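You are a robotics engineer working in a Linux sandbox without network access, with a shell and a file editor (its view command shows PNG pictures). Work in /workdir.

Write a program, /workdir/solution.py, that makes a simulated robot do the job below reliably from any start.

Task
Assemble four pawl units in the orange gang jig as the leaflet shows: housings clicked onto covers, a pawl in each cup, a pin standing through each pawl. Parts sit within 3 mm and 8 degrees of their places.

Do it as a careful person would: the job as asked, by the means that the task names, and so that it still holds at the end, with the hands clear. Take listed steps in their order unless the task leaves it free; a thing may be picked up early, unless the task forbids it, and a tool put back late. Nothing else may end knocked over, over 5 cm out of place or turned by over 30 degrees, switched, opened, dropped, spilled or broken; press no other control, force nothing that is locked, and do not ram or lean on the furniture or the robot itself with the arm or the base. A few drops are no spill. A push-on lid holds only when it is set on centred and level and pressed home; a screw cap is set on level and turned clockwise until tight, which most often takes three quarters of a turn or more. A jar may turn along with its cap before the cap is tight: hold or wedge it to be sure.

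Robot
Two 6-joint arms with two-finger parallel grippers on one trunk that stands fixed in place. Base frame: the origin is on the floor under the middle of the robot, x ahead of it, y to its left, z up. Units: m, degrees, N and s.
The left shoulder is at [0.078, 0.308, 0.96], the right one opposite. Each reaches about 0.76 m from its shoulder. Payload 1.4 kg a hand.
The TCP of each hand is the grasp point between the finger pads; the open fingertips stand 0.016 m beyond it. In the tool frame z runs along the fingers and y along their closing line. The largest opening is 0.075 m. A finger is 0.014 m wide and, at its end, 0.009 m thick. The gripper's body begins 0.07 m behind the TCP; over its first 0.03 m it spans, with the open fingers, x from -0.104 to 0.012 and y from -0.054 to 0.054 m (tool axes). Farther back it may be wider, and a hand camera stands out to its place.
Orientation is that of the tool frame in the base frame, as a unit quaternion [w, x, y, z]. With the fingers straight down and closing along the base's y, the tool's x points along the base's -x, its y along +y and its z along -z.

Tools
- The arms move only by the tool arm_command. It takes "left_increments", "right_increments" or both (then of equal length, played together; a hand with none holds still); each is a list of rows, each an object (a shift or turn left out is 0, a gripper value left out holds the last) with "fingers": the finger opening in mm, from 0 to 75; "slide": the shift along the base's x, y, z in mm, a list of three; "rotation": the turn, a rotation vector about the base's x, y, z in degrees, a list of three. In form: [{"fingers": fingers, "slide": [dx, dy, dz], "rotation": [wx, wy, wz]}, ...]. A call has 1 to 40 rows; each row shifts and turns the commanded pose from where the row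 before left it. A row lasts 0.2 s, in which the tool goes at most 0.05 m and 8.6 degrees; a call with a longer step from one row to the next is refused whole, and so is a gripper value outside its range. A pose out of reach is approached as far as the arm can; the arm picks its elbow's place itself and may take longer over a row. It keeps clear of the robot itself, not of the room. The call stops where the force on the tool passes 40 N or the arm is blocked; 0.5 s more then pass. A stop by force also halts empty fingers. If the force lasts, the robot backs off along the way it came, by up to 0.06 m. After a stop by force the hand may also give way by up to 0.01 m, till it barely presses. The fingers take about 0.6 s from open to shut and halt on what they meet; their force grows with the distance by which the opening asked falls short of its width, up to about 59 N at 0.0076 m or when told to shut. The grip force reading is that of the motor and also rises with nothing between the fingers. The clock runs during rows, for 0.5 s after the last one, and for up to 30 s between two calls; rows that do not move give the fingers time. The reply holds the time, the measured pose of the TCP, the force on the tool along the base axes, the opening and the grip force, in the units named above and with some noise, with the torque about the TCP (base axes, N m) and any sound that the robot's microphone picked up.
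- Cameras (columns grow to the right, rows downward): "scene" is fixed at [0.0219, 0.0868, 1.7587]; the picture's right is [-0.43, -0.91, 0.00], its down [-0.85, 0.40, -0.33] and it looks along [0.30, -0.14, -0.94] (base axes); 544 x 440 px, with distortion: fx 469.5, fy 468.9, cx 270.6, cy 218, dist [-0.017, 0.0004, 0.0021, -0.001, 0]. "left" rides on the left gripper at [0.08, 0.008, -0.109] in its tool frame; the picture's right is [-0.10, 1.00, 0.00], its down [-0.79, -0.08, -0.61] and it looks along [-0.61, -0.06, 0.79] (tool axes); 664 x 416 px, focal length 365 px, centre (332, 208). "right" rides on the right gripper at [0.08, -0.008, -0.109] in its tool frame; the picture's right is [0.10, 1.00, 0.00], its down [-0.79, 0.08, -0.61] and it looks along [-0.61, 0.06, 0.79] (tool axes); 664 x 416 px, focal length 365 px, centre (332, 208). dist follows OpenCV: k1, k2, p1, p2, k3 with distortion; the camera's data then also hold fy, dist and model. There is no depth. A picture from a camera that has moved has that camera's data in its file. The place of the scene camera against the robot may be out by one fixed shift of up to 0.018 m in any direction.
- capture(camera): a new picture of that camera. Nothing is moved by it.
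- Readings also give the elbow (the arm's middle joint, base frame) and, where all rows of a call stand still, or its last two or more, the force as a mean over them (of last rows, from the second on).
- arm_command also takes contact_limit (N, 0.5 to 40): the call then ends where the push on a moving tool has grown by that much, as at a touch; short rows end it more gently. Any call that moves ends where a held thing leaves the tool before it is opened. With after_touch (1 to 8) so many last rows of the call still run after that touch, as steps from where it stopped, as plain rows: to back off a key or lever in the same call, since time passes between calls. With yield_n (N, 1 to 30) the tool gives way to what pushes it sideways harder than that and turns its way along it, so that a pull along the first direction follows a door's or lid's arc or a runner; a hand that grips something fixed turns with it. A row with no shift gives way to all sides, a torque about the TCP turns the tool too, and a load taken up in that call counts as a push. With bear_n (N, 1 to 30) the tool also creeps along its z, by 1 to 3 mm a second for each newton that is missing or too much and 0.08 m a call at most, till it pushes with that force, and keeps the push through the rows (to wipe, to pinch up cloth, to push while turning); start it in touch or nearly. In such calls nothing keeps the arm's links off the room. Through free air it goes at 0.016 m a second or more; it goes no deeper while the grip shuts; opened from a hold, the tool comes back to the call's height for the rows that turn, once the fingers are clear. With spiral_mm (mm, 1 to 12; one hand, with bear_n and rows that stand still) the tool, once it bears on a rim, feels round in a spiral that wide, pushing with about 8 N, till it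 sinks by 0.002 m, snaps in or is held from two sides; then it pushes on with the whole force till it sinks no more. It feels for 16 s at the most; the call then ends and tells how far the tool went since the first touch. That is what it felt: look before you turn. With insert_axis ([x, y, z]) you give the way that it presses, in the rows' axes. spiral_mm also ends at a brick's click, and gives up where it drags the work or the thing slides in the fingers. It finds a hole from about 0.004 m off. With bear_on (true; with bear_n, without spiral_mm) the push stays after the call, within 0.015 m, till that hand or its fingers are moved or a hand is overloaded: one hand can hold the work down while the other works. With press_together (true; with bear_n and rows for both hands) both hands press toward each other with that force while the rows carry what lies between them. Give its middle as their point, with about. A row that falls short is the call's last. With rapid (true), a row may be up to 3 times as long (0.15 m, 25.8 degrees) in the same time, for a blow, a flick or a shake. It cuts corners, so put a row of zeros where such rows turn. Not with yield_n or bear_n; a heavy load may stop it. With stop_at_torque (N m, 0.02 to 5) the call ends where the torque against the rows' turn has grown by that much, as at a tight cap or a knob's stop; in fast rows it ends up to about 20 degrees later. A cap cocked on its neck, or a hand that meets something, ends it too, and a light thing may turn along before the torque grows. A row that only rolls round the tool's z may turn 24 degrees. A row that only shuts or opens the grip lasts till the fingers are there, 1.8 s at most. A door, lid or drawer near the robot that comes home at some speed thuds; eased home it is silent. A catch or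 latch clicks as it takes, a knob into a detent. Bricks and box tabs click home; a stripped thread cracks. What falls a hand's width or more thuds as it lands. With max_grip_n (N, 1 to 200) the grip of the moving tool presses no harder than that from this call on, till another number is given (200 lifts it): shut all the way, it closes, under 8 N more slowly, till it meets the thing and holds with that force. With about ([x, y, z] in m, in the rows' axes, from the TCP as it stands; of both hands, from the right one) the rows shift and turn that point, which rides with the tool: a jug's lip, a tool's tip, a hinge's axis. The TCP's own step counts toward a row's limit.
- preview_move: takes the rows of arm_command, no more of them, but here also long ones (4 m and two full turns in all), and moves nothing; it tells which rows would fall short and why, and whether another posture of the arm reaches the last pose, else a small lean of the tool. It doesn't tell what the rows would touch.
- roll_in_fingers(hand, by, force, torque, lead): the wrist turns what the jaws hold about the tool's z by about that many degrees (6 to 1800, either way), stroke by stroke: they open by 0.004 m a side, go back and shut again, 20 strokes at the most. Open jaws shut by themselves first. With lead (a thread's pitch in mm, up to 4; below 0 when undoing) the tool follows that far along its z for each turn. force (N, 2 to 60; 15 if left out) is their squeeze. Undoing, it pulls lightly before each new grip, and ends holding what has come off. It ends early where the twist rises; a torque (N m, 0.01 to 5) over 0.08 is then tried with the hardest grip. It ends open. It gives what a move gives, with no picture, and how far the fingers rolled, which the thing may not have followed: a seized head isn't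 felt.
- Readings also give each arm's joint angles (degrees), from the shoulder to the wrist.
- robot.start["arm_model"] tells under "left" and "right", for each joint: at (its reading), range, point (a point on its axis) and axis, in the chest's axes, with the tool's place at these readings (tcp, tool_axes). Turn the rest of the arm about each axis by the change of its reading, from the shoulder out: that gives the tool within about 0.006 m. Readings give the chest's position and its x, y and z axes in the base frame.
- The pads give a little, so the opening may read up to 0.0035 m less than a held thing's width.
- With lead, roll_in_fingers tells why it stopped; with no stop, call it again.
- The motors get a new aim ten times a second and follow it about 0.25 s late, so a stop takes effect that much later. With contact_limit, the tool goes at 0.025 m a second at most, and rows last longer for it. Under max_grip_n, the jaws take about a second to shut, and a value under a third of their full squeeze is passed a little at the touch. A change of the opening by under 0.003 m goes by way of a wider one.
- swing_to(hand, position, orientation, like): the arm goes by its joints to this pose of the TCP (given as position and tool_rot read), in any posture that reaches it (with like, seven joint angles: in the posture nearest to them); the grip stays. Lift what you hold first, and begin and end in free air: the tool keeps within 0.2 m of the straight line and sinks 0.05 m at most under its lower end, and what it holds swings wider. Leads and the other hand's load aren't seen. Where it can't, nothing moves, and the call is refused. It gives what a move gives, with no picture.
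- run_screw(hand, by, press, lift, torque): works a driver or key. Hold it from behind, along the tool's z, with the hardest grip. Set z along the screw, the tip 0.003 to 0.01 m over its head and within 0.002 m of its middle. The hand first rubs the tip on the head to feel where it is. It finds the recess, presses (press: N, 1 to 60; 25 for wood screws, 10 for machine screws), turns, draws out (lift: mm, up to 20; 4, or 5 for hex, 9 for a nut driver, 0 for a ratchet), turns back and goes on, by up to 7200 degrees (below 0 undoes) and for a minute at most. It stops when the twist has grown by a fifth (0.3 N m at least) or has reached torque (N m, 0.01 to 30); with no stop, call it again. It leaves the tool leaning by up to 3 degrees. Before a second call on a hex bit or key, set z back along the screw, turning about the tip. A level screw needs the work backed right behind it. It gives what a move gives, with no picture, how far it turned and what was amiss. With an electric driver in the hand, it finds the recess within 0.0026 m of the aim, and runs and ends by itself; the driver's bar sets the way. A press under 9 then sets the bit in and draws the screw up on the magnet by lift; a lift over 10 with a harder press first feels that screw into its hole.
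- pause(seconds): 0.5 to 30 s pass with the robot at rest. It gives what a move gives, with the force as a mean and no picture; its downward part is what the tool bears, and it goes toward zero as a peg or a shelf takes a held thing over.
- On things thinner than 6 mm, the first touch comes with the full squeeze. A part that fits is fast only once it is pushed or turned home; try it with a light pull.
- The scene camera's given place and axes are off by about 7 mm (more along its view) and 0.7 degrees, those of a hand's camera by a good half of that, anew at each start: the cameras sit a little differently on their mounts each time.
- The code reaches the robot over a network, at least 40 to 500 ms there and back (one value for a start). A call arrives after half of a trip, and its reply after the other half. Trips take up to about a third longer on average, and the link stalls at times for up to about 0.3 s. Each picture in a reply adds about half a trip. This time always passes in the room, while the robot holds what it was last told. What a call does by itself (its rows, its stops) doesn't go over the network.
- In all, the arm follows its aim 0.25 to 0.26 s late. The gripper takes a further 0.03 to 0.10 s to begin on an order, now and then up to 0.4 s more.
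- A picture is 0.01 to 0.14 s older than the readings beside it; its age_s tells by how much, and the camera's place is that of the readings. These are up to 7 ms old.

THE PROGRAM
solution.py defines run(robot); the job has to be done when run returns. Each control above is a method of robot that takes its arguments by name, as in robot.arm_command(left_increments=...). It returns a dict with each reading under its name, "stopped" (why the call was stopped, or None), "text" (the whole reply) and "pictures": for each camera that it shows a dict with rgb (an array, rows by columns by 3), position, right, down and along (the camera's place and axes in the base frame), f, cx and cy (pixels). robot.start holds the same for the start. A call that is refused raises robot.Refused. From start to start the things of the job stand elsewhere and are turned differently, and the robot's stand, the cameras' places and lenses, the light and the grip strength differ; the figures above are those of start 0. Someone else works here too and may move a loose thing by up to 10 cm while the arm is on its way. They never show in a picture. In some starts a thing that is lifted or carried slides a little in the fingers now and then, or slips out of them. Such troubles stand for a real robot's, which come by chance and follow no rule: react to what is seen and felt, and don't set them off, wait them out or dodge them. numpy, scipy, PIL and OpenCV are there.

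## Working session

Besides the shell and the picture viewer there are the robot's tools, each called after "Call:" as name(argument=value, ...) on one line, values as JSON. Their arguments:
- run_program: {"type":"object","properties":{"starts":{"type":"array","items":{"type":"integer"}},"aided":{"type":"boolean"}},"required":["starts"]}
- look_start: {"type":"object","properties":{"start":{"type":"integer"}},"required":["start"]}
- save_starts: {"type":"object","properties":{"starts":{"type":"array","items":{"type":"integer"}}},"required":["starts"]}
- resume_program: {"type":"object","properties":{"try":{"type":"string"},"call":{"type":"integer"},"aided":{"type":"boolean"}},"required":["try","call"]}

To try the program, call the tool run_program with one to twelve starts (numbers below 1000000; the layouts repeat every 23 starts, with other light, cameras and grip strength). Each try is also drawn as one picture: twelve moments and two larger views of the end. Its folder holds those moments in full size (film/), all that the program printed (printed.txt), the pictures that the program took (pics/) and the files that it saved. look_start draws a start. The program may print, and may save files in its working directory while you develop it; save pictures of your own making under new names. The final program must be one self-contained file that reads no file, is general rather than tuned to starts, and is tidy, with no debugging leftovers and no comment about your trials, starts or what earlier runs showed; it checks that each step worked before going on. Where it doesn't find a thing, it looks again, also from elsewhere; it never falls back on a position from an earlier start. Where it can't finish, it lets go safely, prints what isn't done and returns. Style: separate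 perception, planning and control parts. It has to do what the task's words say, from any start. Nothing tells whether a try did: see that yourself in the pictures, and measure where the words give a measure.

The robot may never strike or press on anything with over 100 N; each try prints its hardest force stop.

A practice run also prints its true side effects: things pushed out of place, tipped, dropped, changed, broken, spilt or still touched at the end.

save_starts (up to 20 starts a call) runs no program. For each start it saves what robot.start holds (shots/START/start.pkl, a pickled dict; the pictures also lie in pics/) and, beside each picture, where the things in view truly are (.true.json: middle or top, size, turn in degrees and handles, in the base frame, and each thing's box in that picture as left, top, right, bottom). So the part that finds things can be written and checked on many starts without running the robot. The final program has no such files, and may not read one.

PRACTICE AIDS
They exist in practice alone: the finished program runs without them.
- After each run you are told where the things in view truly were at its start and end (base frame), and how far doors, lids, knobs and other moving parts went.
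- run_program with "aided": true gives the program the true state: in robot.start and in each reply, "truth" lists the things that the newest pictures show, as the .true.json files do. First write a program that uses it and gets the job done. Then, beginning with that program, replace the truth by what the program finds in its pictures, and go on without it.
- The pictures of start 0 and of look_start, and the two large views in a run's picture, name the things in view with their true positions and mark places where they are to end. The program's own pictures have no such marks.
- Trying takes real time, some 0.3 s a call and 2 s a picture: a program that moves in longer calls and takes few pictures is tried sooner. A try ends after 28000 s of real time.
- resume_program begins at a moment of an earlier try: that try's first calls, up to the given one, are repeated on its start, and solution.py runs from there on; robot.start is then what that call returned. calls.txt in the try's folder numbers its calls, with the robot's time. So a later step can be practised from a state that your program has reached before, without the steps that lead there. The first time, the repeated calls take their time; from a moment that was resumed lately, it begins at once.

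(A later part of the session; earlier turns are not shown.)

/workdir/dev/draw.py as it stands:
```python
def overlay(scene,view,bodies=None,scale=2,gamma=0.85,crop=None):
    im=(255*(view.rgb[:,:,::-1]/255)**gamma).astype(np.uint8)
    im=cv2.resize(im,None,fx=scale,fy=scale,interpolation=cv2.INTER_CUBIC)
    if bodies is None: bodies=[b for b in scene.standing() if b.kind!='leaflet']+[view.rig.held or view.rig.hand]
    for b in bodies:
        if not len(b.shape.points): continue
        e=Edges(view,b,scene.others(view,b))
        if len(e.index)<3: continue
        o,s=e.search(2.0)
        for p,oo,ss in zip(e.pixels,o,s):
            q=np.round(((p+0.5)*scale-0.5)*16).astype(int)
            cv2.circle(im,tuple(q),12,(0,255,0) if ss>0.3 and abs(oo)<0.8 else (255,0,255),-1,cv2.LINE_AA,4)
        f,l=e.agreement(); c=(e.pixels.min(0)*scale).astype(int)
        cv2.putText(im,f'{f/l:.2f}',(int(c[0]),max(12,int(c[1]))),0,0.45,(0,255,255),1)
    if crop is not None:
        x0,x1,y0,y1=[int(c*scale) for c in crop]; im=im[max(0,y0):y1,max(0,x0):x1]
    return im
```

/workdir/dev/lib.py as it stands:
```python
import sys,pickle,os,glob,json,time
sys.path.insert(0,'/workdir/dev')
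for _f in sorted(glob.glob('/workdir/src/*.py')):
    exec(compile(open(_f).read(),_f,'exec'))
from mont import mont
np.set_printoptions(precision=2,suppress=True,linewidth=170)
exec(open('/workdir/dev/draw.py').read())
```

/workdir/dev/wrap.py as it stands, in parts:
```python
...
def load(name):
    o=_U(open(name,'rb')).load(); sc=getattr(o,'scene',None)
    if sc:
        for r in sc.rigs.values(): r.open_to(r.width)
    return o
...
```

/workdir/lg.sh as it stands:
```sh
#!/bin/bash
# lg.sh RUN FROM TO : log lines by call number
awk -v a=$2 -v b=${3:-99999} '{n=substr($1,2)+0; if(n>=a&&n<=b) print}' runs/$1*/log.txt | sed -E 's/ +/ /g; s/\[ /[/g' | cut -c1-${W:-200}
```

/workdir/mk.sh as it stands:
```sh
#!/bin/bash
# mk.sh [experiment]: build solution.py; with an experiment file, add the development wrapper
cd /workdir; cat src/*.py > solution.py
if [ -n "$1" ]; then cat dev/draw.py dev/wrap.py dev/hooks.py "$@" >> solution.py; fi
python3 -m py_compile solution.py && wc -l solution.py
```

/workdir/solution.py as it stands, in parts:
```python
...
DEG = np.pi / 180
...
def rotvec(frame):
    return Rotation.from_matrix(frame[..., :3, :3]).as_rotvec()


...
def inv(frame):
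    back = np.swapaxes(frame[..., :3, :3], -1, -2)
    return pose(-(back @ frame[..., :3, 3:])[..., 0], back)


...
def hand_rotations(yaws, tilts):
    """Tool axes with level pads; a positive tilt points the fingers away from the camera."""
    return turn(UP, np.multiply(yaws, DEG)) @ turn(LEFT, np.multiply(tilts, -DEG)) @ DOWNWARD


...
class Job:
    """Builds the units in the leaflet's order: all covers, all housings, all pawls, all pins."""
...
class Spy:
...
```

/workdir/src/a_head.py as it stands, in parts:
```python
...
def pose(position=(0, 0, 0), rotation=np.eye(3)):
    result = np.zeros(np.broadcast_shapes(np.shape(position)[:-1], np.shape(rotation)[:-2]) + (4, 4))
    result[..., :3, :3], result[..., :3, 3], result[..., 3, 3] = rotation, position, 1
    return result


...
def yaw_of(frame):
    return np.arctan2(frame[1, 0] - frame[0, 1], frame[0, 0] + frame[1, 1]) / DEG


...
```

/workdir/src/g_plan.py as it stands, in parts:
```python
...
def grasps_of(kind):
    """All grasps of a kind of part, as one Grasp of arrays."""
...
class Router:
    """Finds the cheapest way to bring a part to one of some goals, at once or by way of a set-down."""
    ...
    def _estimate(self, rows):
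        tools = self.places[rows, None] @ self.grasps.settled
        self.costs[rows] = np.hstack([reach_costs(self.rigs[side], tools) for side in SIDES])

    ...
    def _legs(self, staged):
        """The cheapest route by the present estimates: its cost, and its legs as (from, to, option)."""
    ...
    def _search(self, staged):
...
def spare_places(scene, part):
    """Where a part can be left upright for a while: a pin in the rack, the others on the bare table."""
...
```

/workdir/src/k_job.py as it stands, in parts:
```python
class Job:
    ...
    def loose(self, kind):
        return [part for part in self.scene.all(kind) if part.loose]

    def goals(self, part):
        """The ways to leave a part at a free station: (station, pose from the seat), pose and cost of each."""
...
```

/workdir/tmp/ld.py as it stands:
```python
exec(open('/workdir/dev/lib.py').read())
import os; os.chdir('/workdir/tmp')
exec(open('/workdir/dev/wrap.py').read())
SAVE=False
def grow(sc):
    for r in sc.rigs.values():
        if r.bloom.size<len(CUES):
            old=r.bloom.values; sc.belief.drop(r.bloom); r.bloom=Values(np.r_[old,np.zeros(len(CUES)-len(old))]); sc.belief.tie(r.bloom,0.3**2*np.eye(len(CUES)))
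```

```bash
cd /workdir && cat > tmp/t3.py <<'E'
exec(open('/workdir/tmp/ld.py').read())
g=grasps_of('cover')
for ck in ('028_start48/state.pkl','028_start50/state.pkl','028_start66/state.pkl'):
    J=load('/workdir/runs/'+ck); sc=J.scene
    for p in J.loose('cover'):
        print(ck,p.pose[:3,3],yaw_of(p.pose))
        _,places,costs=J.goals(p)
        st=spare_places(sc,p); print(len(st), st[::12,:3,3].round())
        R=Router(sc,p,p.pose,places,costs,st,J.shunned)
        print(R._search(False)); R._estimate(R.stages); print(R._legs(True)); print(R._search(True), R.checked.sum(1))
        print(np.isfinite(R.costs).sum(1))
E
python3 tmp/t3.py
```

```text
028_start48/state.pkl [ 237.17 -189.01    0.68] 8.395725797821232
168 [[ 284.  170.  -12.]
 [ 332. -442.  -12.]
 [ 344.  170.  -12.]
 [ 272. -442.  -12.]
 [ 380. -406.  -12.]
 [ 428. -442.  -12.]
 [ 488. -442.  -12.]
 [ 548. -442.  -12.]
 [ 368. -214.  -12.]
 [ 584. -394.  -12.]
 [ 608. -334.  -12.]
 [ 608. -274.  -12.]
 [ 260.  230.  -12.]
 [ 308. -202.  -12.]]
(np.float64(inf), [(0, np.int64(1), np.int64(0))])
(np.float64(5.493712741752226), [(0, np.int64(5), np.int64(23)), (np.int64(5), np.int64(1), np.int64(1))])
(np.float64(inf), [(0, np.int64(1), np.int64(0))]) [45  0  0  0  0  0  0  0  0  0  0  0  0  0  0  0  0  0  0  0  0  0  0  0  0  0  0  0  0  0  0  0  0  0  0  0  0  0  0  0  0  0  0  0  0  0  0  0  0  0  0  0  0  0  0  0  0  0  0  0  0  0  0  0  0  0
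  0  0  0  0  0  0  0  0  0  0  0  0  0  0  0  0  0  0  0  0  0  0  0  0  0  0  0  0  0  0  0  0  0  0  0  0  0  0  0  0  0  0  0  0  0  0  0  0  0  0  0  0  0  0  0  0  0  0  0  0  0  0  0  0  0  0
  0  0  0  0  0  0  0  0  0  0  0  0  0  0  0  0  0  0  0  0  0  0  0  0  0  0  0  0  0  0  0  0  0  0  0  0  0  0  0]
[ 0 54 59 53 53 65 56 53 58 53 44 54 53 38 45 28 34 44 38 33 37 35 30 41 34 26 30 49 50 53 54 53 41 49 41 48 52 36 34 23 36 41 35 33 34 32 30 38 31 24 26 30 28 43 41 33 36 35 29 38 38 22 30 29 26 44
 38 28 32 31 27 40 38 22 31 28 23 40 34 23 30 29 23 38 38 22 30 21 18 34 23 16 18 22 16 23 33 18 26 30 30 26 41 41 33 35 35 30 42 41 24 11 15 23  5 13 14 10 15 14  5 15 19 10 12 18  4 10 11  8 15 10
  4 18 17 10 13 18  4 11 12  8 15 10  4 20 14 22 23 38 37 25 31 31 22 32 35 15 22 29 31 27 38 42 38 38 38 51 40 46 41]
028_start48/state.pkl [ 279.48 -319.1     0.5 ] 79.24825327594878
168 [[ 284. -442.  -12.]
 [ 284. -382.  -12.]
 [ 284. -322.  -12.]
 [ 284.  170.  -12.]
 [ 344. -442.  -12.]
 [ 344. -382.  -12.]
 [ 344. -322.  -12.]
 [ 344.  170.  -12.]
 [ 368. -262.  -12.]
 [ 404. -442.  -12.]
 [ 464. -442.  -12.]
 [ 524. -442.  -12.]
 [ 572. -406.  -12.]
 [ 608. -358.  -12.]]
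(np.float64(inf), [(0, np.int64(1), np.int64(0))])
(np.float64(7.273461682512341), [(0, np.int64(36), np.int64(56)), (np.int64(36), np.int64(2), np.int64(70))])
(np.float64(inf), [(0, np.int64(1), np.int64(0))]) [39 14 19 18 28 32 25 23 23 20 19 29 21 16 16 14 19 35 28 23 23 22 16 25 26 15 14 14 14 28 30 24 21 21 20 21 29 21 13 20 11 15 12 13 21 12  8  9 11  6 13 16 25 32 27 19 23 21 16 29 24 15 16 16 16 34
 28 23 23 23 16 25 27 14 16 16 15 28 36 24 23 23 20 21 29 21 16 12 11  8  9 12  0  6  5  4  7  3  0 16 16 24 36 28 23 23 22 16 27 25 15 16 18 31 27 17 16 16 16 27 25 14 16 16 13 30 25 13 16 16 12 27
 27 13 16 13 12 27 21  8 12 14  8 21 27 12 15 10  8 16  7  6  8  9  6  9 16  8 12  8  6  9  0  3  4  4  4  2  0  7  8]
[31 28 25  7  9 10 10  9 11 12 12  9 10  8 11  9 12  5  9  8 10 10 12 10  8  8 10 10  7  7 10  8  8 10 10 10  6  9  9 25 31 35 40 37 25 35 30 39 42 32 27 12  9 13 11 14 14 12 13 13 11 11 16 12 12  7
 13 10 14 14 14 12 10 12 12 12 11  9  9 10 12 14 14 12 11 11 10 31 28 37 42 35 41 39 32 40 45 32 34 13 13  8  8 12 10 13 12 13 13 11 10 13 11 13 11 12 18 16 11 13 11 10 15 14 10 11 12 12 16 15 11 13
 11  9 15 11  9 10 10 11 12 13 11 10 10  9 12  6  7  9  9  9  8 10  9  9  9  7  8  2  6  7  4  8  7  4  8  8  4  8  6]
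028_start50/state.pkl [ 708.96 -226.59   -0.69] -174.6268464950045
168 [[ 301. -315.  -12.]
 [ 301. -255.  -12.]
 [ 301. -195.  -12.]
 [ 301. -135.  -12.]
 [ 337.  -87.  -12.]
 [ 361. -315.  -12.]
 [ 361. -255.  -12.]
 [ 361. -195.  -12.]
 [ 373. -135.  -12.]
 [ 397.  309.  -12.]
 [ 409.  -87.  -12.]
 [ 421. -315.  -12.]
 [ 421. -255.  -12.]
 [ 421. -171.  -12.]]
(np.float64(inf), [(0, np.int64(1), np.int64(0))])
(np.float64(9.862914445720767), [(0, np.int64(129), np.int64(88)), (np.int64(129), np.int64(1), np.int64(2))])
(np.float64(inf), [(0, np.int64(1), np.int64(0))]) [4 0 0 0 0 4 4 0 0 0 4 2 0 0 0 0 0 0 4 2 0 0 4 4 0 0 0 0 0 0 4 4 2 0 4 4 0 0 0 0 0 0 2 4 4 2 4 4 4 0 0 0 0 0 2 4 4 4 4 4 4 0 0 0 0 4 4 4 4 4 4 2 0 0 0 0 0 0 4 4 4 4 4 4 0 0 0 0 0 0 4 4 4 4 4 4 0 0 0
 0 0 0 4 4 4 4 4 4 4 0 0 0 0 0 0 0 0 0 0 0 0 0 0 0 0 0 4 4 4 4 4 4 4 0 0 0 0 4 4 4 4 4 4 4 0 0 0 0 0 2 4 4 4 4 4 4 0 0 0 0 0 0 4 4 4 4 4 4 0 0]
[ 4 35 24 23 36 37 28 31 33 30 28 35 30 24 24 24 33 42 34 29 33 32 25 32 34 25 45 32 36 49 42 41 41 39 49 46 48 43 54 67 47 55 68 54 43 70 61 49 65 54 46 74 59 52 68 55 44 65 66 46 67 61 30 26 38 41
 30 31 34 30 29 39 32 28 29 29 32 43 36 29 32 32 25 35 36 25 40 35 31 49 42 35 33 36 39 44 48 36 43 37 41 52 46 44 38 36 52 43 50 47 32 28 33 45 37 31 35 33 30 42 34 26 44 62 44 49 53 44 34 44 53 41
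 62 50 32 26 37 40 29 28 32 27 28 40 32 28 32 29 31 42 32 27 31 28 25 38 36 25 36 34 28 47 40 28 32 33 24 40 46 30]
028_start66/state.pkl [ 487.82 -390.59    0.08] 78.44387394792871
168 [[ 344. -412.  -12.]
 [ 344. -352.  -12.]
 [ 344. -292.  -12.]
 [ 344. -232.  -12.]
 [ 344.  212.  -12.]
 [ 344.  272.  -12.]
 [ 344.  332.  -12.]
 [ 380. -184.  -12.]
 [ 380.  380.  -12.]
 [ 404. -412.  -12.]
 [ 404. -352.  -12.]
 [ 404. -292.  -12.]
 [ 404.  212.  -12.]
 [ 404.  272.  -12.]]
(np.float64(inf), [(0, np.int64(1), np.int64(0))])
(np.float64(6.681330540609096), [(0, np.int64(143), np.int64(56)), (np.int64(143), np.int64(1), np.int64(62))])
(np.float64(inf), [(0, np.int64(1), np.int64(0))]) [45  0 15 19 27 31 24 24 20 16 24 18  7 13 15 15 23 31 24 22 20 16 23 20 14 11 14 15 21 28 28 24 22 19 17 24 14  8 12 15 17 25 31 24 22 19 16 24 18  9  0  0  0  0  0  0  0  0  0  0  0  0  0  0  0  0
  0  0  0  0  0  0  0  0  0  0  0  0  0  0  0  0  0  0  0  0 11 15 15 24 32 24 24 22 16 24 22 12  0  0  0  0  0  0  0  0  0  0  0  0 15 15 28 32 24 24 21 16 24 18  7 12 15 15 24 32 24 24 23 16 21 22
 12 10 14 15 20 32 29 24 24 19 17 24 14  8  0  0  0  0  0  0  0  0  0  0  0  0  0  0  0  0  0  0  0  0  0  0  0  0]
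[31 31 12 13 16  9  9 14 16 13 14 20 17 16 12 11 16 12  9 12 16 16 12 19 16 16 14 11 14 14  9  9 15 16 13 15 19 16 16 13 13 16 10  9 13 16 14 13 19 16 28 30 48 47 38 35 37 29 37 37 25 28 27 26 38 43
 34 34 36 33 33 41 30 26 27 26 34 45 37 33 36 34 29 39 35 26 29 16 13 21 11 11 13 18 23 22 28 25 30 30 28 43 41 33 35 35 29 38 38 22 15 10 15  9  7  9 12 13 14 20 15 18 17 11 15 12  9 10 14 14 13 20
 16 18 18 13 13 15  8  7 13 14 13 18 20 18 30 25 45 44 30 33 33 27 38 40 22 30 32 26 37 45 32 33 35 31 34 42 30 28]
```

```bash
cd /workdir && ls runs/028_start48/pics | head -8; ls runs/028_start48/film | head -20; python3 - <<'E'
import cv2,numpy as np,glob
ims=[cv2.imread(f) for f in ['runs/028_start48/pics/000_scene.png','start0/pics/000_scene.png'] if cv2.imread(f) is not None]
im=np.hstack([cv2.resize((255*(i/255.)**0.6).astype(np.uint8),None,fx=1.6,fy=1.6) for i in ims]); cv2.imwrite('tmp/m.png',im)
E
```

```text
000_left.json
000_left.png
000_right.json
000_right.png
000_scene.json
000_scene.png
001_left.json
001_left.png
00_0s.png
01_32s.png
02_68s.png
03_100s.png
04_149s.png
05_201s.png
06_267s.png
07_367s.png
08_463s.png
09_590s.png
10_769s.png
11_917s.png
```

View /workdir/tmp/m.png

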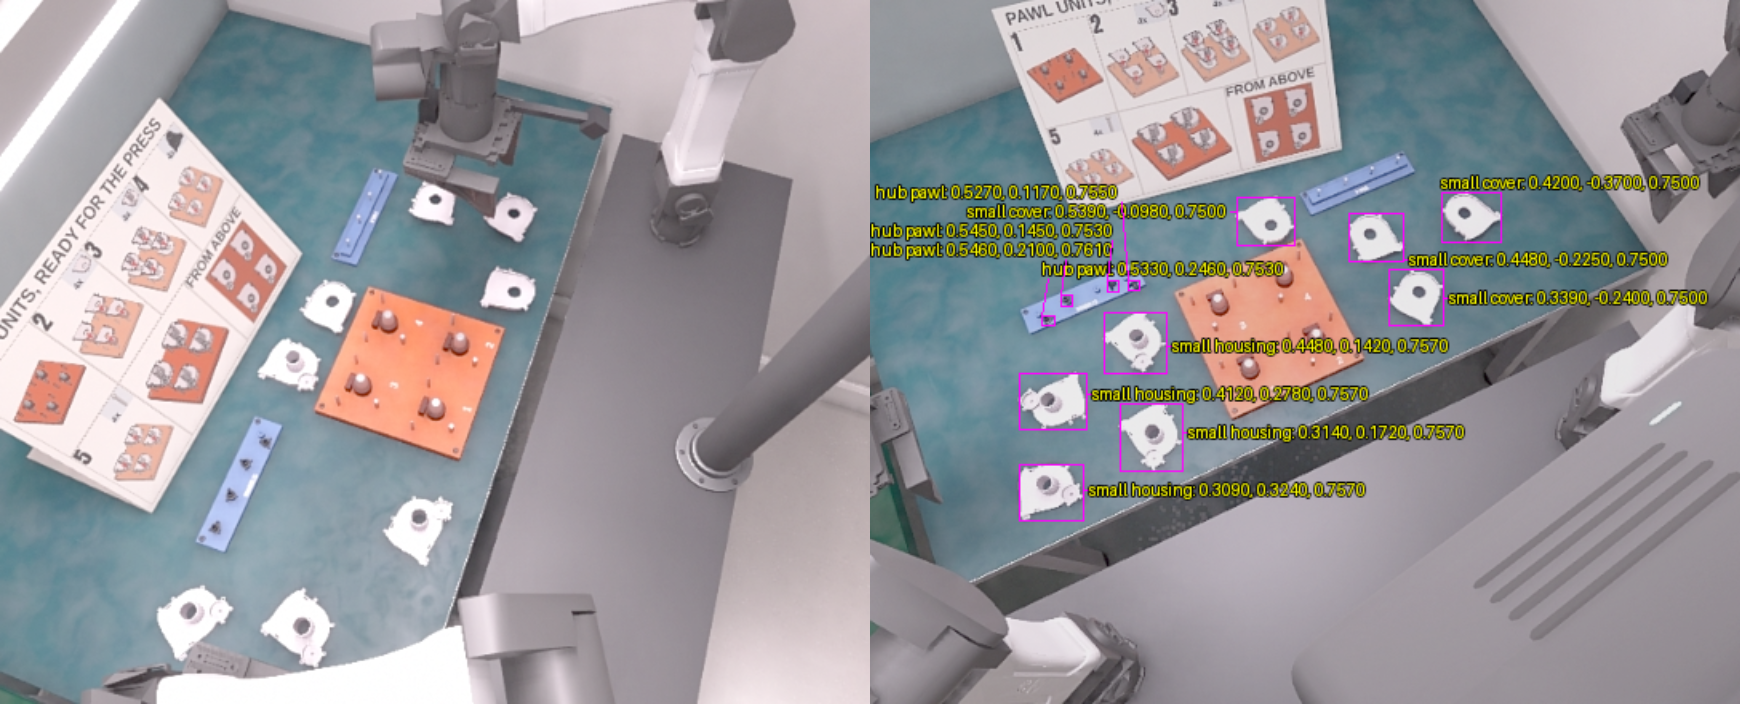

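```bash
cd /workdir && python3 - <<'E'
import json,numpy as np,cv2
def rays(f,pts):
    c=json.load(open(f)); c=c.get('camera',c); print({k:c[k] for k in c if k in('position','f','fx','fy')})
    K=np.array([[c.get('fx',c.get('f')),0,c['cx']],[0,c['fy'],c['cy']],[0,0,1]])
    u=cv2.undistortPoints(np.array(pts,float)[:,None]/1.6,K,np.array(c['dist']))[:,0]
    R=np.c_[c['right'],c['down'],c['along']]
    return np.array(c['position'])*1000,np.c_[u,np.ones(len(u))]@R.T
for f,p in (('runs/028_start48/pics/000_scene.json',[(623,135),(474,590),(792,179),(690,215),(715,455)]),('start0/pics/000_scene.json',[(150,610),(685,350)])):
    o,r=rays(f,p)
    for z in (800,840,880,900): print(z,[(o+d*(z-o[2])/d[2])[:2].round().tolist() for d in r])
E
cat > dev/x8.py <<'E'
def run(robot):
    J=Job(Spy(robot))
    for side in ('right',):
        arm=J.lookout.arms[side]
        for y in (-190,0):
          for z in (760,800,840):
            for yaw in (0,90,-90):
                start=arm.aim
                A=pose((330,y,z),hand_rotations(yaw,0)); B=pose((330,y,950),hand_rotations(yaw,0))
                rows=[{'slide':(B-start)[:3,3].tolist(),'rotation':(rotvec(B@inv(start))/DEG).tolist()},{'slide':(A-B)[:3,3].tolist()}]+[{'slide':[-5,0,0]}]*36
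                r=robot.preview_move(**{side+'_increments':rows})
                print(y,z,yaw,r['text'][:420].replace('\n',' / '))
E
cp solution.py tmp/sol_028.py; ./mk.sh dev/x8.py
```

```text
{'position': [0.1719, 0.3708, 1.7259], 'f': 483.0, 'fy': 482.3}
800 [[162.0, -477.0], [169.0, 236.0], [-95.0, -480.0], [36.0, -365.0], [-64.0, -18.0]]
840 [[163.0, -440.0], [169.0, 241.0], [-83.0, -444.0], [42.0, -333.0], [-54.0, -1.0]]
880 [[163.0, -404.0], [169.0, 247.0], [-72.0, -407.0], [48.0, -301.0], [-44.0, 16.0]]
900 [[163.0, -385.0], [169.0, 250.0], [-66.0, -389.0], [51.0, -285.0], [-39.0, 24.0]]
{'position': [0.0219, 0.0868, 1.7587], 'f': 469.5, 'fy': 468.9}
800 [[169.0, 395.0], [180.0, -365.0]]
840 [[163.0, 382.0], [173.0, -346.0]]
880 [[157.0, 369.0], [167.0, -327.0]]
900 [[154.0, 363.0], [163.0, -318.0]]
2647 solution.py
```

Call:
run_program(starts=[48])

```text
start 48: the program ran to its end; ended at 2 s after 18 calls; force stops 0; side effects: none; picture: runs/029_start48/film.png
truly, at the start (base frame, m): small cover middle [0.25, -0.191, 0.75], turned 7.0 degrees; hub pawl middle [0.495, 0.254, 0.761], turned -90.0 degrees; small cover middle [0.283, -0.315, 0.75], turned 78.0 degrees; hub pawl middle [0.496, 0.21, 0.761], turned -50.0 degrees; pivot pin middle [0.495, -0.228, 0.76], turned -90.0 degrees; small cover middle [0.483, -0.083, 0.75], turned 86.0 degrees; hub pawl middle [0.497, 0.168, 0.761], turned -10.0 degrees; pivot pin middle [0.495, -0.272, 0.76], turned -90.0 degrees; small cover middle [0.401, -0.3, 0.75], turned 98.0 degrees; hub pawl middle [0.486, 0.132, 0.753], turned 10.0 degrees; small housing middle [0.348, 0.326, 0.757], turned -17.0 degrees; small housing middle [0.26, 0.165, 0.757], turned 79.0 degrees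; small housing middle [0.495, 0.015, 0.757], turned -4.0 degrees; small housing middle [0.478, 0.357, 0.757], turned 59.0 degrees
truly, at the end (base frame, m): small cover middle [0.25, -0.191, 0.75], turned 7.0 degrees; hub pawl middle [0.495, 0.254, 0.761], turned -90.0 degrees; pivot pin middle [0.495, -0.184, 0.76], turned -90.0 degrees; small cover middle [0.283, -0.315, 0.75], turned 78.0 degrees; hub pawl middle [0.496, 0.21, 0.761], turned -50.0 degrees; pivot pin middle [0.495, -0.228, 0.76], turned -90.0 degrees; small cover middle [0.483, -0.083, 0.75], turned 86.0 degrees; hub pawl middle [0.497, 0.168, 0.761], turned -10.0 degrees; pivot pin middle [0.495, -0.272, 0.76], turned -90.0 degrees; small cover middle [0.401, -0.3, 0.75], turned 98.0 degrees; hub pawl middle [0.486, 0.132, 0.753], turned 10.0 degrees; small housing middle [0.348, 0.326, 0.757], turned -17.0 degrees; small housing middle [0.26, 0.165, 0.757], turned 79.0 degrees; small housing middle [0.495, 0.015, 0.757], turned -4.0 degrees; small housing middle [0.478, 0.357, 0.757], turned 59.0 degrees
ees; no clear posture reaches the last pose from here)
-190 840 -90 right hand would fall short: row 25, 26, 27, 28, 29, 30, 31, 32, 33, 34, 35, 36, 37, 38 (row 25: the arm would meet the robot's body; short by 0.005 m and 0.0 degrees; no clear posture reaches the last pose from here)
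0 760 0 right hand would fall short: row 34, 35, 36, 37, 38 (row 34: the arm would meet the robot's body; short by 0.006 m and 0.0 degrees; no clear posture reaches the last pose from here)
0 760 90 right hand would fall short: row 24, 25, 26, 27, 28, 29, 30, 31, 32, 33, 34, 35, 36, 37, 38 (row 24: the arm would meet the robot's body; short by 0.007 m and 0.0 degrees; no clear posture reaches the last pose from here)
0 760 -90 right hand would fall short: row 1, 2, 3, 4, 5, 6, 7, 8, 9, 10, 11, 12, 13, 14, 15, 16, 17, 18, 19, 20, 21, 22, 23, 24, 25, 26, 27, 28, 29, 30, 31, 32, 33, 34, 35, 36, 37, 38 (row 1: joint 6 at its end (1 is at the shoulder); short by 0.027 m and 12.0 degrees; no clear posture reaches the last pose from here)
0 800 0 right hand would fall short: row 35, 36, 37, 38 (row 35: the arm would meet the robot's body; short by 0.007 m and 0.0 degrees; no clear posture reaches the last pose from here)
0 800 90 right hand would fall short: row 24, 25, 26, 27, 28, 29, 30, 31, 32, 33, 34, 35, 36, 37, 38 (row 24: the arm would meet the robot's body; short by 0.008 m and 0.0 degrees; no clear posture reaches the last pose from here)
0 800 -90 right hand would fall short: row 1, 2, 3, 4, 5, 6, 7, 8, 9, 10, 11, 12, 13, 14, 15, 16, 17, 18, 19, 20, 21, 22, 23, 24, 25, 26, 27, 28, 29, 30, 31, 32, 33, 34, 35, 36, 37, 38 (row 1: joint 6 at its end (1 is at the shoulder); short by 0.027 m and 12.0 degrees; no clear posture reaches the last pose from here)
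0 840 0 right hand would fall short: row 35, 36, 37, 38 (row 35: the arm would meet the robot's body; short by 0.007 m and 0.0 degrees; no clear posture reaches the last pose from here)
0 840 90 right hand would fall short: row 25, 26, 27, 28, 29, 30, 31, 32, 33, 34, 35, 36, 37, 38 (row 25: the arm would meet the robot's body; short by 0.005 m and 0.0 degrees; no clear posture reaches the last pose from here)
0 840 -90 right hand would fall short: row 1, 2, 3, 4, 5, 6, 7, 8, 9, 10, 11, 12, 13, 14, 15, 16, 17, 18, 19, 20, 21, 22, 23, 24, 25, 26, 27, 28, 29, 30, 31, 32, 33, 34, 35, 36, 37, 38 (row 1: joint 6 at its end (1 is at the shoulder); short by 0.027 m and 12.0 degrees; no clear posture reaches the last pose from here)
```

```bash
cd /workdir && sed -E 's/right hand would fall short: row [0-9, ]+//' runs/029_start48/printed.txt | cut -c1-130
```

```text
-190 760 0 (row 32: the arm would meet the robot's body; short by 0.007 m and 0.0 degrees; no clear posture reaches the last pose 
-190 760 90 (row 24: the arm would meet the robot's body; short by 0.007 m and 0.0 degrees; no clear posture reaches the last pose
-190 760 -90 (row 24: the arm would meet the robot's body; short by 0.007 m and 0.0 degrees; no clear posture reaches the last pos
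-190 800 0 (row 35: the arm would meet the robot's body; short by 0.007 m and 0.0 degrees; no clear posture reaches the last pose 
-190 800 90 (row 24: the arm would meet the robot's body; short by 0.008 m and 0.0 degrees; no clear posture reaches the last pose
-190 800 -90 (row 24: the arm would meet the robot's body; short by 0.008 m and 0.0 degrees; no clear posture reaches the last pos
-190 840 0 (row 35: the arm would meet the robot's body; short by 0.007 m and 0.0 degrees; no clear posture reaches the last pose 
-190 840 90 (row 25: the arm would meet the robot's body; short by 0.005 m and 0.0 degrees; no clear posture reaches the last pose
-190 840 -90 (row 25: the arm would meet the robot's body; short by 0.005 m and 0.0 degrees; no clear posture reaches the last pos
0 760 0 (row 34: the arm would meet the robot's body; short by 0.006 m and 0.0 degrees; no clear posture reaches the last pose fro
0 760 90 (row 24: the arm would meet the robot's body; short by 0.007 m and 0.0 degrees; no clear posture reaches the last pose fr
0 760 -90 (row 1: joint 6 at its end (1 is at the shoulder); short by 0.027 m and 12.0 degrees; no clear posture reaches the last 
0 800 0 (row 35: the arm would meet the robot's body; short by 0.007 m and 0.0 degrees; no clear posture reaches the last pose fro
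0 800 90 (row 24: the arm would meet the robot's body; short by 0.008 m and 0.0 degrees; no clear posture reaches the last pose fr
0 800 -90 (row 1: joint 6 at its end (1 is at the shoulder); short by 0.027 m and 12.0 degrees; no clear posture reaches the last 
0 840 0 (row 35: the arm would meet the robot's body; short by 0.007 m and 0.0 degrees; no clear posture reaches the last pose fro
0 840 90 (row 25: the arm would meet the robot's body; short by 0.005 m and 0.0 degrees; no clear posture reaches the last pose fr
0 840 -90 (row 1: joint 6 at its end (1 is at the shoulder); short by 0.027 m and 12.0 degrees; no clear posture reaches the last 
```

```bash
cd /workdir && W=150 ./lg.sh 028_start48 265 546 | grep -v "look\|move " | uniq | head -120
```

```text
[265 602s] adopt pawl 2 3 ('[356.8 41.6 46. ] yaw -0.0 tilt 1.1', array([0.96, 203.93]))
[265 602s] EXAMINED pawl 1 [-0.5 -0.2 -0.2] yaw -1.0 tilt 1.2 [0.96 203.93] [0 0 0 0]
[265 602s] GRIP pin [489.6 -176.6 7.2] yaw 1.2 tilt 0.3 right True w 5 tip [0. 0. 19.5] roll 0 goal [358.9 -57.9 40.6] yaw 31.2 tilt 0.2 lean 0 0
[269 630s] fingers 12.9 13.1 jitter [0.5 0.1 -0. ]
[276 636s] creep True n 2 from [-0.8 -0.5 2.7] to [-0.7 -0.6 -0.7]
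[278 638s] fingers 0 3.4 jitter [0.1 -0.2 -0.7]
[279 638s] GRIPPED w 3.4 [1.9 -0. 1.9 0.1 -0.5 -0.1]
[281 641s] PICKED pin w 3.4 inhand [2.6 -0. 2. 0. -3.6 -0.1]
[294 660s] creep True n 8 from [-3.5 1.5 0.1] to [-0.3 0.1 -0.4]
[304 668s] creep False n 9 from [-0.5 0. 9.3] to [0.6 1. 6.4]
[305 668s] DOWN [-0.7 0.3 6.7] yaw 0.5 tilt 4.2 inhand [1.6 -0.1 34.9] w 3.4
[320 681s] creep True n 11 from [-0.2 0.7 11.4] to [-0.3 0.3 0.5]
[321 681s] DOWN [-0. -0.4 0.5] yaw 0.1 tilt 0.6 inhand [1.4 -0.1 35. ] w 3.4
[323 684s] creep True n 2 from [-0.8 0.3 1.1] to [0.1 -0.3 0.9]
[336 694s] creep True n 12 from [-0. -0.8 1. ] to [-0.1 0.2 0.9]
[340 697s] creep True n 3 from [-0.7 -0.6 0.9] to [-0.5 -0.2 1.6]
[355 709s] creep False n 14 from [-0.2 -0. 11.8] to [-0.1 0.8 6.7]
[356 709s] DOWN [-0.4 -0.5 6.9] yaw 0.9 tilt 0.9 inhand [1.5 -0.2 34.8] w 3.4
[359 713s] creep True n 1 from [-0.9 -1.1 -1.7] to [0.2 -0. -0.1]
[373 724s] creep False n 13 from [0.4 0.2 10.1] to [0.3 0.3 6.7]
[374 724s] DOWN [-0.1 0. 6.8] yaw 0.6 tilt 1.4 inhand [1.7 -0.1 34.8] w 3.4
[389 738s] creep True n 13 from [-1.4 0.8 2.7] to [-0.1 -0.5 1.7]
[391 740s] creep False n 1 from [-0.8 -0.8 1.8] to [-0.8 -0.8 1.7]
[407 753s] creep False n 15 from [-0.9 -0.8 11.6] to [-0.7 -0.4 6.3]
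[408 753s] DOWN [0.8 -1. 6.9] yaw 1.4 tilt 1.0 inhand [1.7 -0.2 34.6] w 3.4
[419 764s] creep False n 9 from [-0.9 -1.5 0.8] to [0.2 0.6 2.9]
[445 784s] creep False n 25 from [2.2 0. 13.5] to [-0.2 0.2 2.4]
[446 784s] DOWN [0.2 -0.2 2.3] yaw 1.0 tilt 5.0 inhand [-0.4 -0.2 34.4] w 3.4
[447 787s] fingers 12.9 12.5 jitter [-0.8 -0.9 -1.4]
[451 795s] fingers 75 74.5 jitter [0.3 0.6 1.8]
[454 801s] adopt pin 3 2 ('[357.6 43.3 40.8] yaw -1.1 tilt 0.9', array([0.68, 40.99]))
[454 801s] EXAMINED pin 1 [-0.4 0. 0.1] yaw -0.7 tilt 1.1 [0.68 40.99] [0 0 0 0]
[454 801s] GRIP pin [490.2 -220.7 7. ] yaw 1.2 tilt 0.1 right True w 5 tip [0. 0. 19.5] roll 0 goal [358.9 -58.1 40.4] yaw 16.1 tilt 0.1 lean 0 0
[458 823s] fingers 12.9 12.4 jitter [0.4 0. 0.1]
[465 830s] creep True n 2 from [0.2 0.2 2. ] to [0.1 0.4 -0.4]
[467 832s] fingers 0 3.8 jitter [0. -0.1 0. ]
[468 832s] GRIPPED w 3.8 [0.1 0. -0.2 0.4 0.2 0. ]
[470 834s] PICKED pin w 3.8 inhand [0.1 0. -0.3 0.4 0.2 0. ]
[485 852s] creep True n 10 from [1.2 -0.8 0.2] to [0.1 -0.1 -1.4]
[503 866s] creep True n 17 from [0.5 0.1 8.2] to [0.1 0.1 -0.6]
[504 866s] DOWN [0.6 -0.1 -0.6] yaw 0.2 tilt 1.3 inhand [0.6 0.6 37.6] w 3.8
[514 875s] creep True n 10 from [1.1 0.1 -0.1] to [0.3 -0.4 -0.7]
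[517 877s] creep True n 2 from [0.8 -1.1 -1. ] to [0.1 -0.1 -1.2]
[520 880s] creep True n 2 from [0.3 -0.7 -0.9] to [-0.2 -0.1 -1. ]
[534 891s] creep True n 13 from [-0.2 -0.1 9. ] to [0.4 0.5 0.1]
[535 891s] DOWN [1. -0.5 0.2] yaw 0.4 tilt 0.7 inhand [1.6 0.5 37.9] w 3.8
[536 893s] fingers 12.9 12.7 jitter [-0. -0.3 -0.4]
[540 902s] fingers 75 75.0 jitter [-0.8 -1. -0.8]
[543 908s] adopt pin 3 2 ('[359.3 -56.8 40.9] yaw -0.6 tilt 0.7', array([0.7 , 49.15]))
[543 908s] EXAMINED pin 0 [-0. 0. 0.2] yaw -0.4 tilt 0.6 [0.7 49.15] [0 0 0 0]
[544 911s] fingers 75 75.0 jitter [-0.4 -0.1 0.9]
[546 917s] jig [331.7 -25.8 25.7] z0 0.31 yaw 1.2 tilt 0.2 
[546 917s] strip [482.3 197.4 9.7] z0 -0.27 yaw 1.2 tilt 0.1 
[546 917s] rack [491. -242.5 7.6] z0 -0.82 yaw 1.2 tilt 0.1 
[546 917s] leaflet [661.4 59.9 133.5] z0 0.0 yaw -3.0 tilt 0.0 
[546 917s] cover [244.8 -187.9 15.6] z0 0.68 yaw 8.4 tilt 0.1 
[546 917s] cover [281. -311.6 15.4] z0 0.5 yaw 79.2 tilt 0.2 
[546 917s] housing [461.9 364.6 17. ] z0 -0.19 yaw 59.8 tilt 0.2 
[546 917s] housing [332.3 330.8 17.3] z0 0.17 yaw -15.7 tilt 0.2 
[546 917s] pin [492.2 -308.6 19.5] z0 6.96 yaw 1.2 tilt 0.9 
[546 917s] pin [491.5 -264.5 19.4] z0 6.87 yaw 1.2 tilt 0.4 
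[546 917s] cover [391.9 -74.8 34. ] z0 19.13 yaw 1.1 tilt 0.7 
[546 917s] cover [390.5 25.6 33.3] z0 18.21 yaw 0.7 tilt 4.0 
[546 917s] housing [385.4 25.6 54. ] z0 36.81 yaw -1.8 tilt 0.3 
[546 917s] housing [386.6 -74.6 53.9] z0 36.69 yaw -1.5 tilt 0.3 
[546 917s] pawl [483.1 217.9 20.3] z0 15.58 yaw -49.0 tilt 0.3 
[546 917s] pawl [481.2 261.5 20.4] z0 15.6 yaw -88.9 tilt 0.3 
[546 917s] pawl [361.1 -56.8 50.2] z0 45.48 yaw -1.6 tilt 0.7 
[546 917s] pawl [359.2 43.2 50.2] z0 45.36 yaw -3.6 tilt 2.9 
[546 917s] pin [357.5 43.5 53. ] z0 40.46 yaw -1.3 tilt 1.4 
[546 917s] pin [359.4 -56.8 53.4] z0 40.88 yaw -0.6 tilt 0.7 
```

```bash
cd /workdir && W=170 ./lg.sh 028_start56 200 | grep -v "look\|move \|creep\|fingers\|adopt" | uniq | head -130
```

```text
[216 396s] DOWN [0.2 -0.2 0.8] yaw -0.2 tilt 0.2 inhand [9. 0.2 34.9] w 21.6
[217 399s] TEXT None | left joints allow a turn about the tool's z of: [200.0, -40.0] / heard: snap
[219 402s] PRESSED 1
[222 407s] EXAMINED housing 0 [-0.1 0. -0. ] yaw -0.2 tilt 0.1 [0.81 1194.36] [0 0 0 0]
[222 407s] GRIP housing [394.7 195.9 0.1] yaw 8.5 tilt 0.3 left True w 22 tip [0. 0. 21.5] roll 0 goal [341.8 62.7 37.4] yaw -1.2 tilt 0.3 lean 0 0
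[231 424s] GRIPPED w 21.4 [1.8 -0. 2.1 -0.2 0.5 -0.1]
[233 428s] PICKED housing w 21.4 inhand [1.7 -0. 2.2 -0.2 0.5 -0.1]
[243 442s] DOWN [-0.1 -0.5 0.9] yaw -0.4 tilt 0.1 inhand [-2. -0.1 36.4] w 21.4
[244 445s] TEXT None | left joints allow a turn about the tool's z of: [110.0, -130.0] / heard: snap
[246 448s] PRESSED 1
[249 453s] EXAMINED housing 3 [0.2 -0.4 -0.1] yaw -0.4 tilt 0.2 [0.85 1201.76] [0 0 0 0]
[249 453s] GRIP housing [467.5 305.2 0. ] yaw 176.1 tilt 0.1 left True w 22 tip [0. 0. 21.5] roll 0 goal [339.5 -37.2 37.3] yaw -1.2 tilt 0.3 lean 0 0
[261 472s] GRIPPED w 21.4 [-0. 0. 0.2 0.3 0. 0.4]
[263 475s] PICKED housing w 21.4 inhand [-0. 0. 0.2 0.3 -0. 0.4]
[272 496s] TEXT None | left joints allow a turn about the tool's z of: [10.0, -220.0] / heard: snap
[273 496s] DOWN [0.5 0.1 0.1] yaw -0.1 tilt 0.2 inhand [-0. 0.1 38.7] w 21.4
[278 506s] PRESSED 0
[281 511s] EXAMINED housing 1 [0.1 -0.3 0.3] yaw 0.3 tilt 0.1 [0.91 1132.45] [0 0 0 0]
[281 511s] GRIP housing [347.1 314.4 0.3] yaw 124.5 tilt 0.1 left True w 22 tip [0. 0. 21.5] roll 0 goal [339.6 -37.2 37.3] yaw -1.3 tilt 0.3 lean 0 0
[290 529s] GRIPPED w 21.4 [1.7 -0. -0.6 0. 0.2 0.2]
[292 533s] PICKED housing w 21.4 inhand [1.7 -0. -0.6 0. 0.1 0.2]
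[301 552s] DOWN [0.3 -0.2 1.5] yaw -0.3 tilt 0.2 inhand [-1.8 0.1 39.3] w 21.4
[302 555s] TEXT None | left joints allow a turn about the tool's z of: [30.0, -210.0] / heard: snap
[304 558s] PRESSED 1
[307 563s] EXAMINED housing 2 [0.5 -0.2 0.7] yaw -0.3 tilt 0.2 [0.86 1113.41] [0 0 0 0]
[315 587s] SEARCHED pawl [548. 190. 10.] ['[540.1 204. 7.3] yaw -24.1 tilt 0.1', '[544.5 253.2 12.1] yaw -54.9 tilt 34.3', '[558.1 151.1 13.8] yaw 7.5 tilt 110.7', '[566.
[315 587s] GRIP pawl [540.1 204. 7.3] yaw -24.1 tilt 0.1 left True w 8 tip [-0. -0. 6.8] roll 0 goal [316.9 80.2 48.9] yaw -1.5 tilt 0.5 lean 8 8
[350 657s] GRIPPED w 6.7 [-0.6 -0.1 -0.6 0.2 -0.4 -0.5]
[352 660s] PICKED pawl w 6.7 inhand [-0.7 -0. -0.6 0.3 -0.4 -0.6]
[372 682s] DOWN [-0.1 0.4 -0.2] yaw -0.6 tilt 0.2 inhand [1.7 0.2 24.7] w 6.7
[378 692s] EXAMINED pawl 1 [-0.4 0.2 -0.4] yaw -1.4 tilt 0.8 [0.9 202.4] [0 0 0 0]
[378 692s] GRIP pawl [566.2 288.5 7.3] yaw -95.6 tilt 0.3 left True w 8 tip [0.1 0.1 5.7] roll 0 goal [315. -19.6 50.2] yaw -1.4 tilt 0.5 lean 8 8
[393 723s] GRIPPED w 6.7 [-0.1 -0. 0.4 -0.2 0.1 -1.3]
[395 728s] PICKED pawl w 6.7 inhand [-0.2 0.1 0.5 0.1 0.2 0.9]
[448 784s] DOWN [0.7 0.2 -0.7] yaw 0.1 tilt 0.7 inhand [1. -0. 22.6] w 6.7
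[454 794s] EXAMINED pawl 2 [0.2 -0.2 -0.4] yaw -1.8 tilt 0.7 [0.8 197.44] [0 0 0 0]
[454 794s] GRIP pawl [558.1 151.1 13.6] yaw 7.5 tilt 110.3 left False w 3 tip [-2.9 3.8 1.6] roll 24 goal [312. 177.6 5. ] yaw -120.0 tilt 59.0 lean 14 34
[470 828s] GRIPPED w 2.0 [1.1 0. -0.4 -0.1 1.5 0.1]
[472 831s] PICKED pawl w 2.6 inhand [1. 0.1 -0.4 -0.1 1.8 0.1]
[485 850s] DOWN [0.9 -0.1 1.3] yaw -0.3 tilt 0.8 inhand [-1.6 1.5 22.3] w 2.6
[488 858s] LOSE pawl [305.95 175.9 7.2 ]
[496 879s] SEARCHED pawl [306. 176. 7.] ['[315.6 178.3 0.2] yaw -111.8 tilt 0.4']
[496 879s] GRIP pawl [315.6 178.3 0.2] yaw -111.8 tilt 0.4 left True w 8 tip [0. 0. 5.7] roll 0 goal [418.5 -21.9 48. ] yaw -1.3 tilt 0.3 lean 0 0
[509 909s] GRIPPED w 6.4 [0.5 -0. 0.6 0. 0.4 -4. ]
[511 912s] PICKED pawl w 6.4 inhand [0.7 -0. 0.6 0. 0.1 -4.1]
[590 996s] DOWN [-0.9 0.1 2.1] yaw -0.0 tilt 1.6 inhand [-2. -0.1 21.1] w 6.4
[605 1013s] DOWN [-0. -2. 8.2] yaw -0.1 tilt 0.8 inhand [-1.8 -0. 20.7] w 6.4
[623 1032s] DOWN [-0.2 0.5 2.8] yaw -0.2 tilt 0.4 inhand [-1.6 0. 20.5] w 6.4
[642 1051s] DOWN [-0.6 -0.2 3.4] yaw -0.1 tilt 0.4 inhand [-1.4 0.1 20.3] w 6.4
[663 1072s] DOWN [-0.6 -1.1 3. ] yaw -3.5 tilt 14.3 inhand [0.2 -0.1 20.7] w 6.4
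[683 1095s] DOWN [-0.6 -0.5 1.2] yaw 2.2 tilt 0.7 inhand [-0.1 -0.1 21. ] w 6.4
[689 1106s] EXAMINED pawl 0 [-1. -0.5 -0.5] yaw -0.2 tilt 1.3 [0.9 200.56] [0 0 0 0]
[689 1106s] GRIP pawl [544.2 253.1 12.4] yaw -55.0 tilt 34.3 left False w 8 tip [-1.8 -1.8 5.6] roll 0 goal [306.3 237.2 1.9] yaw 0.0 tilt 12.0 lean 11 12
[708 1144s] GRIPPED w 6.5 [3.4 0.4 -1. 7.8 -18. -26.9]
[710 1148s] PICKED pawl w 6.5 inhand [8.4 1.4 -2.5 -2.4 -33.9 26.8]
[722 1165s] DOWN [-0.4 0.1 0. ] yaw 1.0 tilt 0.5 inhand [2.7 0.2 27. ] w 6.5
[724 1169s] LOSE pawl [307.61 236.87 4.76]
[733 1191s] SEARCHED pawl [308. 237. 5.] ['[308. 240.7 0.2] yaw -119.8 tilt 0.5']
[733 1191s] GRIP pawl [308. 240.7 0.2] yaw -119.8 tilt 0.5 left True w 8 tip [0. 0. 5.7] roll 0 goal [316.7 80.4 48.7] yaw -1.4 tilt 0.4 lean 0 0
[746 1215s] GRIPPED w 6.7 [0.2 0.1 -0.6 -0. 0.4 0.7]
[748 1218s] PICKED pawl w 6.7 inhand [0.2 0.1 -0.5 0.1 0.2 0.8]
[789 1264s] DOWN [-0.1 0.2 -0.2] yaw 0.6 tilt 1.2 inhand [-0.5 0. 23.4] w 6.7
[795 1274s] EXAMINED pawl 3 [-0.8 -0.5 -0.5] yaw -0.2 tilt 1.0 [0.91 194.29] [0 0 0 0]
[795 1274s] GRIP pin [543.7 -145.3 6.9] yaw -1.2 tilt 0.3 right True w 5 tip [0. 0. 19.5] roll 0 goal [314.3 -19.4 41.6] yaw -16.0 tilt 0.4 lean 0 0
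[816 1325s] GRIPPED w 3.2 [1.3 -0. -1.4 0.1 0. 0.6]
[818 1329s] PICKED pin w 3.2 inhand [1.3 -0. -1.4 0.1 0.1 0.6]
[833 1348s] DOWN [-0.3 0.1 0. ] yaw 0.0 tilt 0.7 inhand [-1. 0.3 38.7] w 3.1
[856 1371s] DOWN [0.2 -0.3 -0.7] yaw 0.3 tilt 0.4 inhand [-1. 0.3 38.7] w 3.6
[864 1392s] EXAMINED pin 0 [0.2 -0.2 -0.2] yaw -1.0 tilt 0.9 [0.73 53.74] [0 0 0 0]
[864 1392s] GRIP pin [543. -189. 6.7] yaw -1.2 tilt 0.6 right True w 5 tip [0. 0. 19.5] roll 0 goal [316.8 80.5 41.6] yaw 43.6 tilt 0.3 lean 1 0
[874 1425s] GRIPPED w 3.8 [0.5 0. -0.6 -0.2 0.1 -0. ]
[876 1428s] PICKED pin w 3.8 inhand [0.5 0. -0.7 -0.2 0.1 -0. ]
[898 1460s] DOWN [-0.6 0.5 0.2] yaw 0.1 tilt 1.8 inhand [0.4 -0.4 37.6] w 3.8
[924 1485s] DOWN [0.1 0.3 -0.5] yaw 0.1 tilt 2.0 inhand [0.5 -0.4 37.6] w 3.8
[933 1510s] EXAMINED pin 2 [-0.2 0.2 5. ] yaw -0.2 tilt 2.1 [0.71 68.98] [0 1 0 0]
[933 1510s] TROUBLE a pin does not sit well
[933 1510s] GRIP pin [313.7 -19.5 46.7] yaw -1.2 tilt 2.4 right True w 5 tip [0. 0. 19.5] roll 0 goal [316.8 80.5 41.6] yaw 28.6 tilt 0.3 lean 2 0
[971 1574s] GRIP pin [313.8 -20.5 46.2] yaw -5.0 tilt 5.3 right True w 5 tip [0. 0. 19.5] roll 0 goal [316.8 80.5 41.6] yaw -46.4 tilt 0.4 lean 5 0
[990 1602s] GRIPPED w 3.7 [-1. -0. 0.1 -0.1 0.5 -0.5]
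[992 1605s] PICKED pin w 3.7 inhand [-0.1 -0. -0.2 -0.2 -5.5 -1.5]
[1032 1669s] DOWN [-1.8 -1.6 1.1] yaw -1.8 tilt 3.9 inhand [4. 1.2 36.5] w 3.7
[1043 1680s] DOWN [-2.8 -2.1 11.8] yaw -1.7 tilt 5.6 inhand [4. 1.2 36.5] w 3.7
[1070 1710s] DOWN [0.3 -1.6 6.8] yaw 0.1 tilt 2.1 inhand [5.1 1.1 36.9] w 3.7
[1089 1731s] DOWN [-0.1 0.6 -0.8] yaw 0.3 tilt 0.4 inhand [4.6 1.1 37.5] w 3.7
[1118 1758s] DOWN [1.1 -0.6 1.8] yaw 0.3 tilt 0.7 inhand [4.7 1. 37.4] w 3.7
[1126 1780s] EXAMINED pin 2 [0.5 -0.1 -0. ] yaw -0.5 tilt 1.8 [0.78 47.53] [0 0 0 0]
[1126 1780s] GRIP pin [542. -233.1 6.6] yaw -1.1 tilt 0.5 right True w 5 tip [0. 0. 19.5] roll 0 goal [316.7 80.5 41.6] yaw 88.6 tilt 0.4 lean 0 0
[1180 1847s] GRIPPED w 3.5 [0.2 0. -0.6 0.1 0.1 0.3]
[1182 1850s] PICKED pin w 3.7 inhand [0.2 0. -0.7 0.1 0.1 0.3]
[1215 1886s] DOWN [-1. -1.3 -1.6] yaw 1.8 tilt 0.2 inhand [1.1 1.5 37.6] w 3.7
[1249 1918s] DOWN [-0.5 -0. 0.5] yaw 3.3 tilt 0.4 inhand [1.3 1.6 37.2] w 3.7
[1257 1937s] EXAMINED pin 3 [0.2 0.1 0.5] yaw -0.2 tilt 0.1 [0.72 47.47] [0 0 0 0]
[1257 1937s] GRIP pin [540.7 -277.2 6.6] yaw -1.2 tilt 0.5 right True w 5 tip [0.2 -0.6 19.5] roll 0 goal [420.1 77.8 40.9] yaw 58.9 tilt 0.4 lean 7 8
[1270 1963s] GRIPPED w 3.8 [0.2 0. -0.3 -0.1 0.1 0.1]
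[1272 1966s] PICKED pin w 3.8 inhand [-0.2 0.1 -0.4 0.3 1.4 0.2]
[1301 2000s] DOWN [-0.8 -0.2 -1.3] yaw 0.7 tilt 1.9 inhand [-3. -0. 36.8] w 3.8
[1317 2016s] DOWN [0.5 -0.4 0.2] yaw 0.6 tilt 1.9 inhand [-3. -0.1 36.7] w 3.8
[1325 2037s] EXAMINED pin 1 [0.3 -0.1 -0.3] yaw 0.2 tilt 0.3 [0.84 61.38] [0 0 0 0]
[1326 2045s] jig [392. 12. 25.9] z0 0.54 yaw -1.2 tilt 0.5 
[1326 2045s] rack [542.1 -211.2 7.2] z0 -1.2 yaw -1.2 tilt 0.4 
[1326 2045s] strip [551.5 228.7 9.3] z0 -0.71 yaw -1.2 tilt 0.3 
[1326 2045s] leaflet [736. 44.9 133.5] z0 0.0 yaw -6.0 tilt 0.0 
[1326 2045s] cover [349.6 61.5 34.9] z0 20.19 yaw -1.6 tilt 3.3 
[1326 2045s] cover [450.5 -39.8 34.9] z0 19.58 yaw -0.5 tilt 2.8 
[1326 2045s] cover [346.8 -37.2 33.7] z0 18.54 yaw -1.2 tilt 2.7 
[1326 2045s] cover [452.6 60.7 32.9] z0 17.67 yaw -0.8 tilt 2.9 
[1326 2045s] housing [445.7 -39.5 54. ] z0 36.87 yaw 1.7 tilt 0.5 
[1326 2045s] housing [343.2 63.3 55.1] z0 37.9 yaw -0.7 tilt 0.6 
[1326 2045s] housing [447.7 61. 54.2] z0 37.03 yaw -1.4 tilt 0.5 
[1326 2045s] housing [341.8 -37.4 54.9] z0 37.76 yaw 0.4 tilt 0.5 
[1326 2045s] pawl [421.9 78.8 50.7] z0 45.9 yaw -1.7 tilt 0.4 
[1326 2045s] pawl [316.3 -20.7 51.3] z0 46.56 yaw 0.9 tilt 0.3 
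[1326 2045s] pawl [419.4 -23.5 50.5] z0 45.7 yaw 1.6 tilt 0.3 
[1326 2045s] pawl [317.4 80.6 51.5] z0 46.76 yaw -0.7 tilt 0.9 
[1326 2045s] pin [417.6 -23.6 52.7] z0 40.25 yaw -1.4 tilt 1.0 
[1326 2045s] pin [314.8 -20.7 53.6] z0 41.1 yaw -1.4 tilt 3.8 
[1326 2045s] pin [315.8 80.5 54.2] z0 41.75 yaw -0.7 tilt 1.0 
[1326 2045s] pin [420.6 78.5 53.3] z0 40.75 yaw -1.1 tilt 0.3 
```

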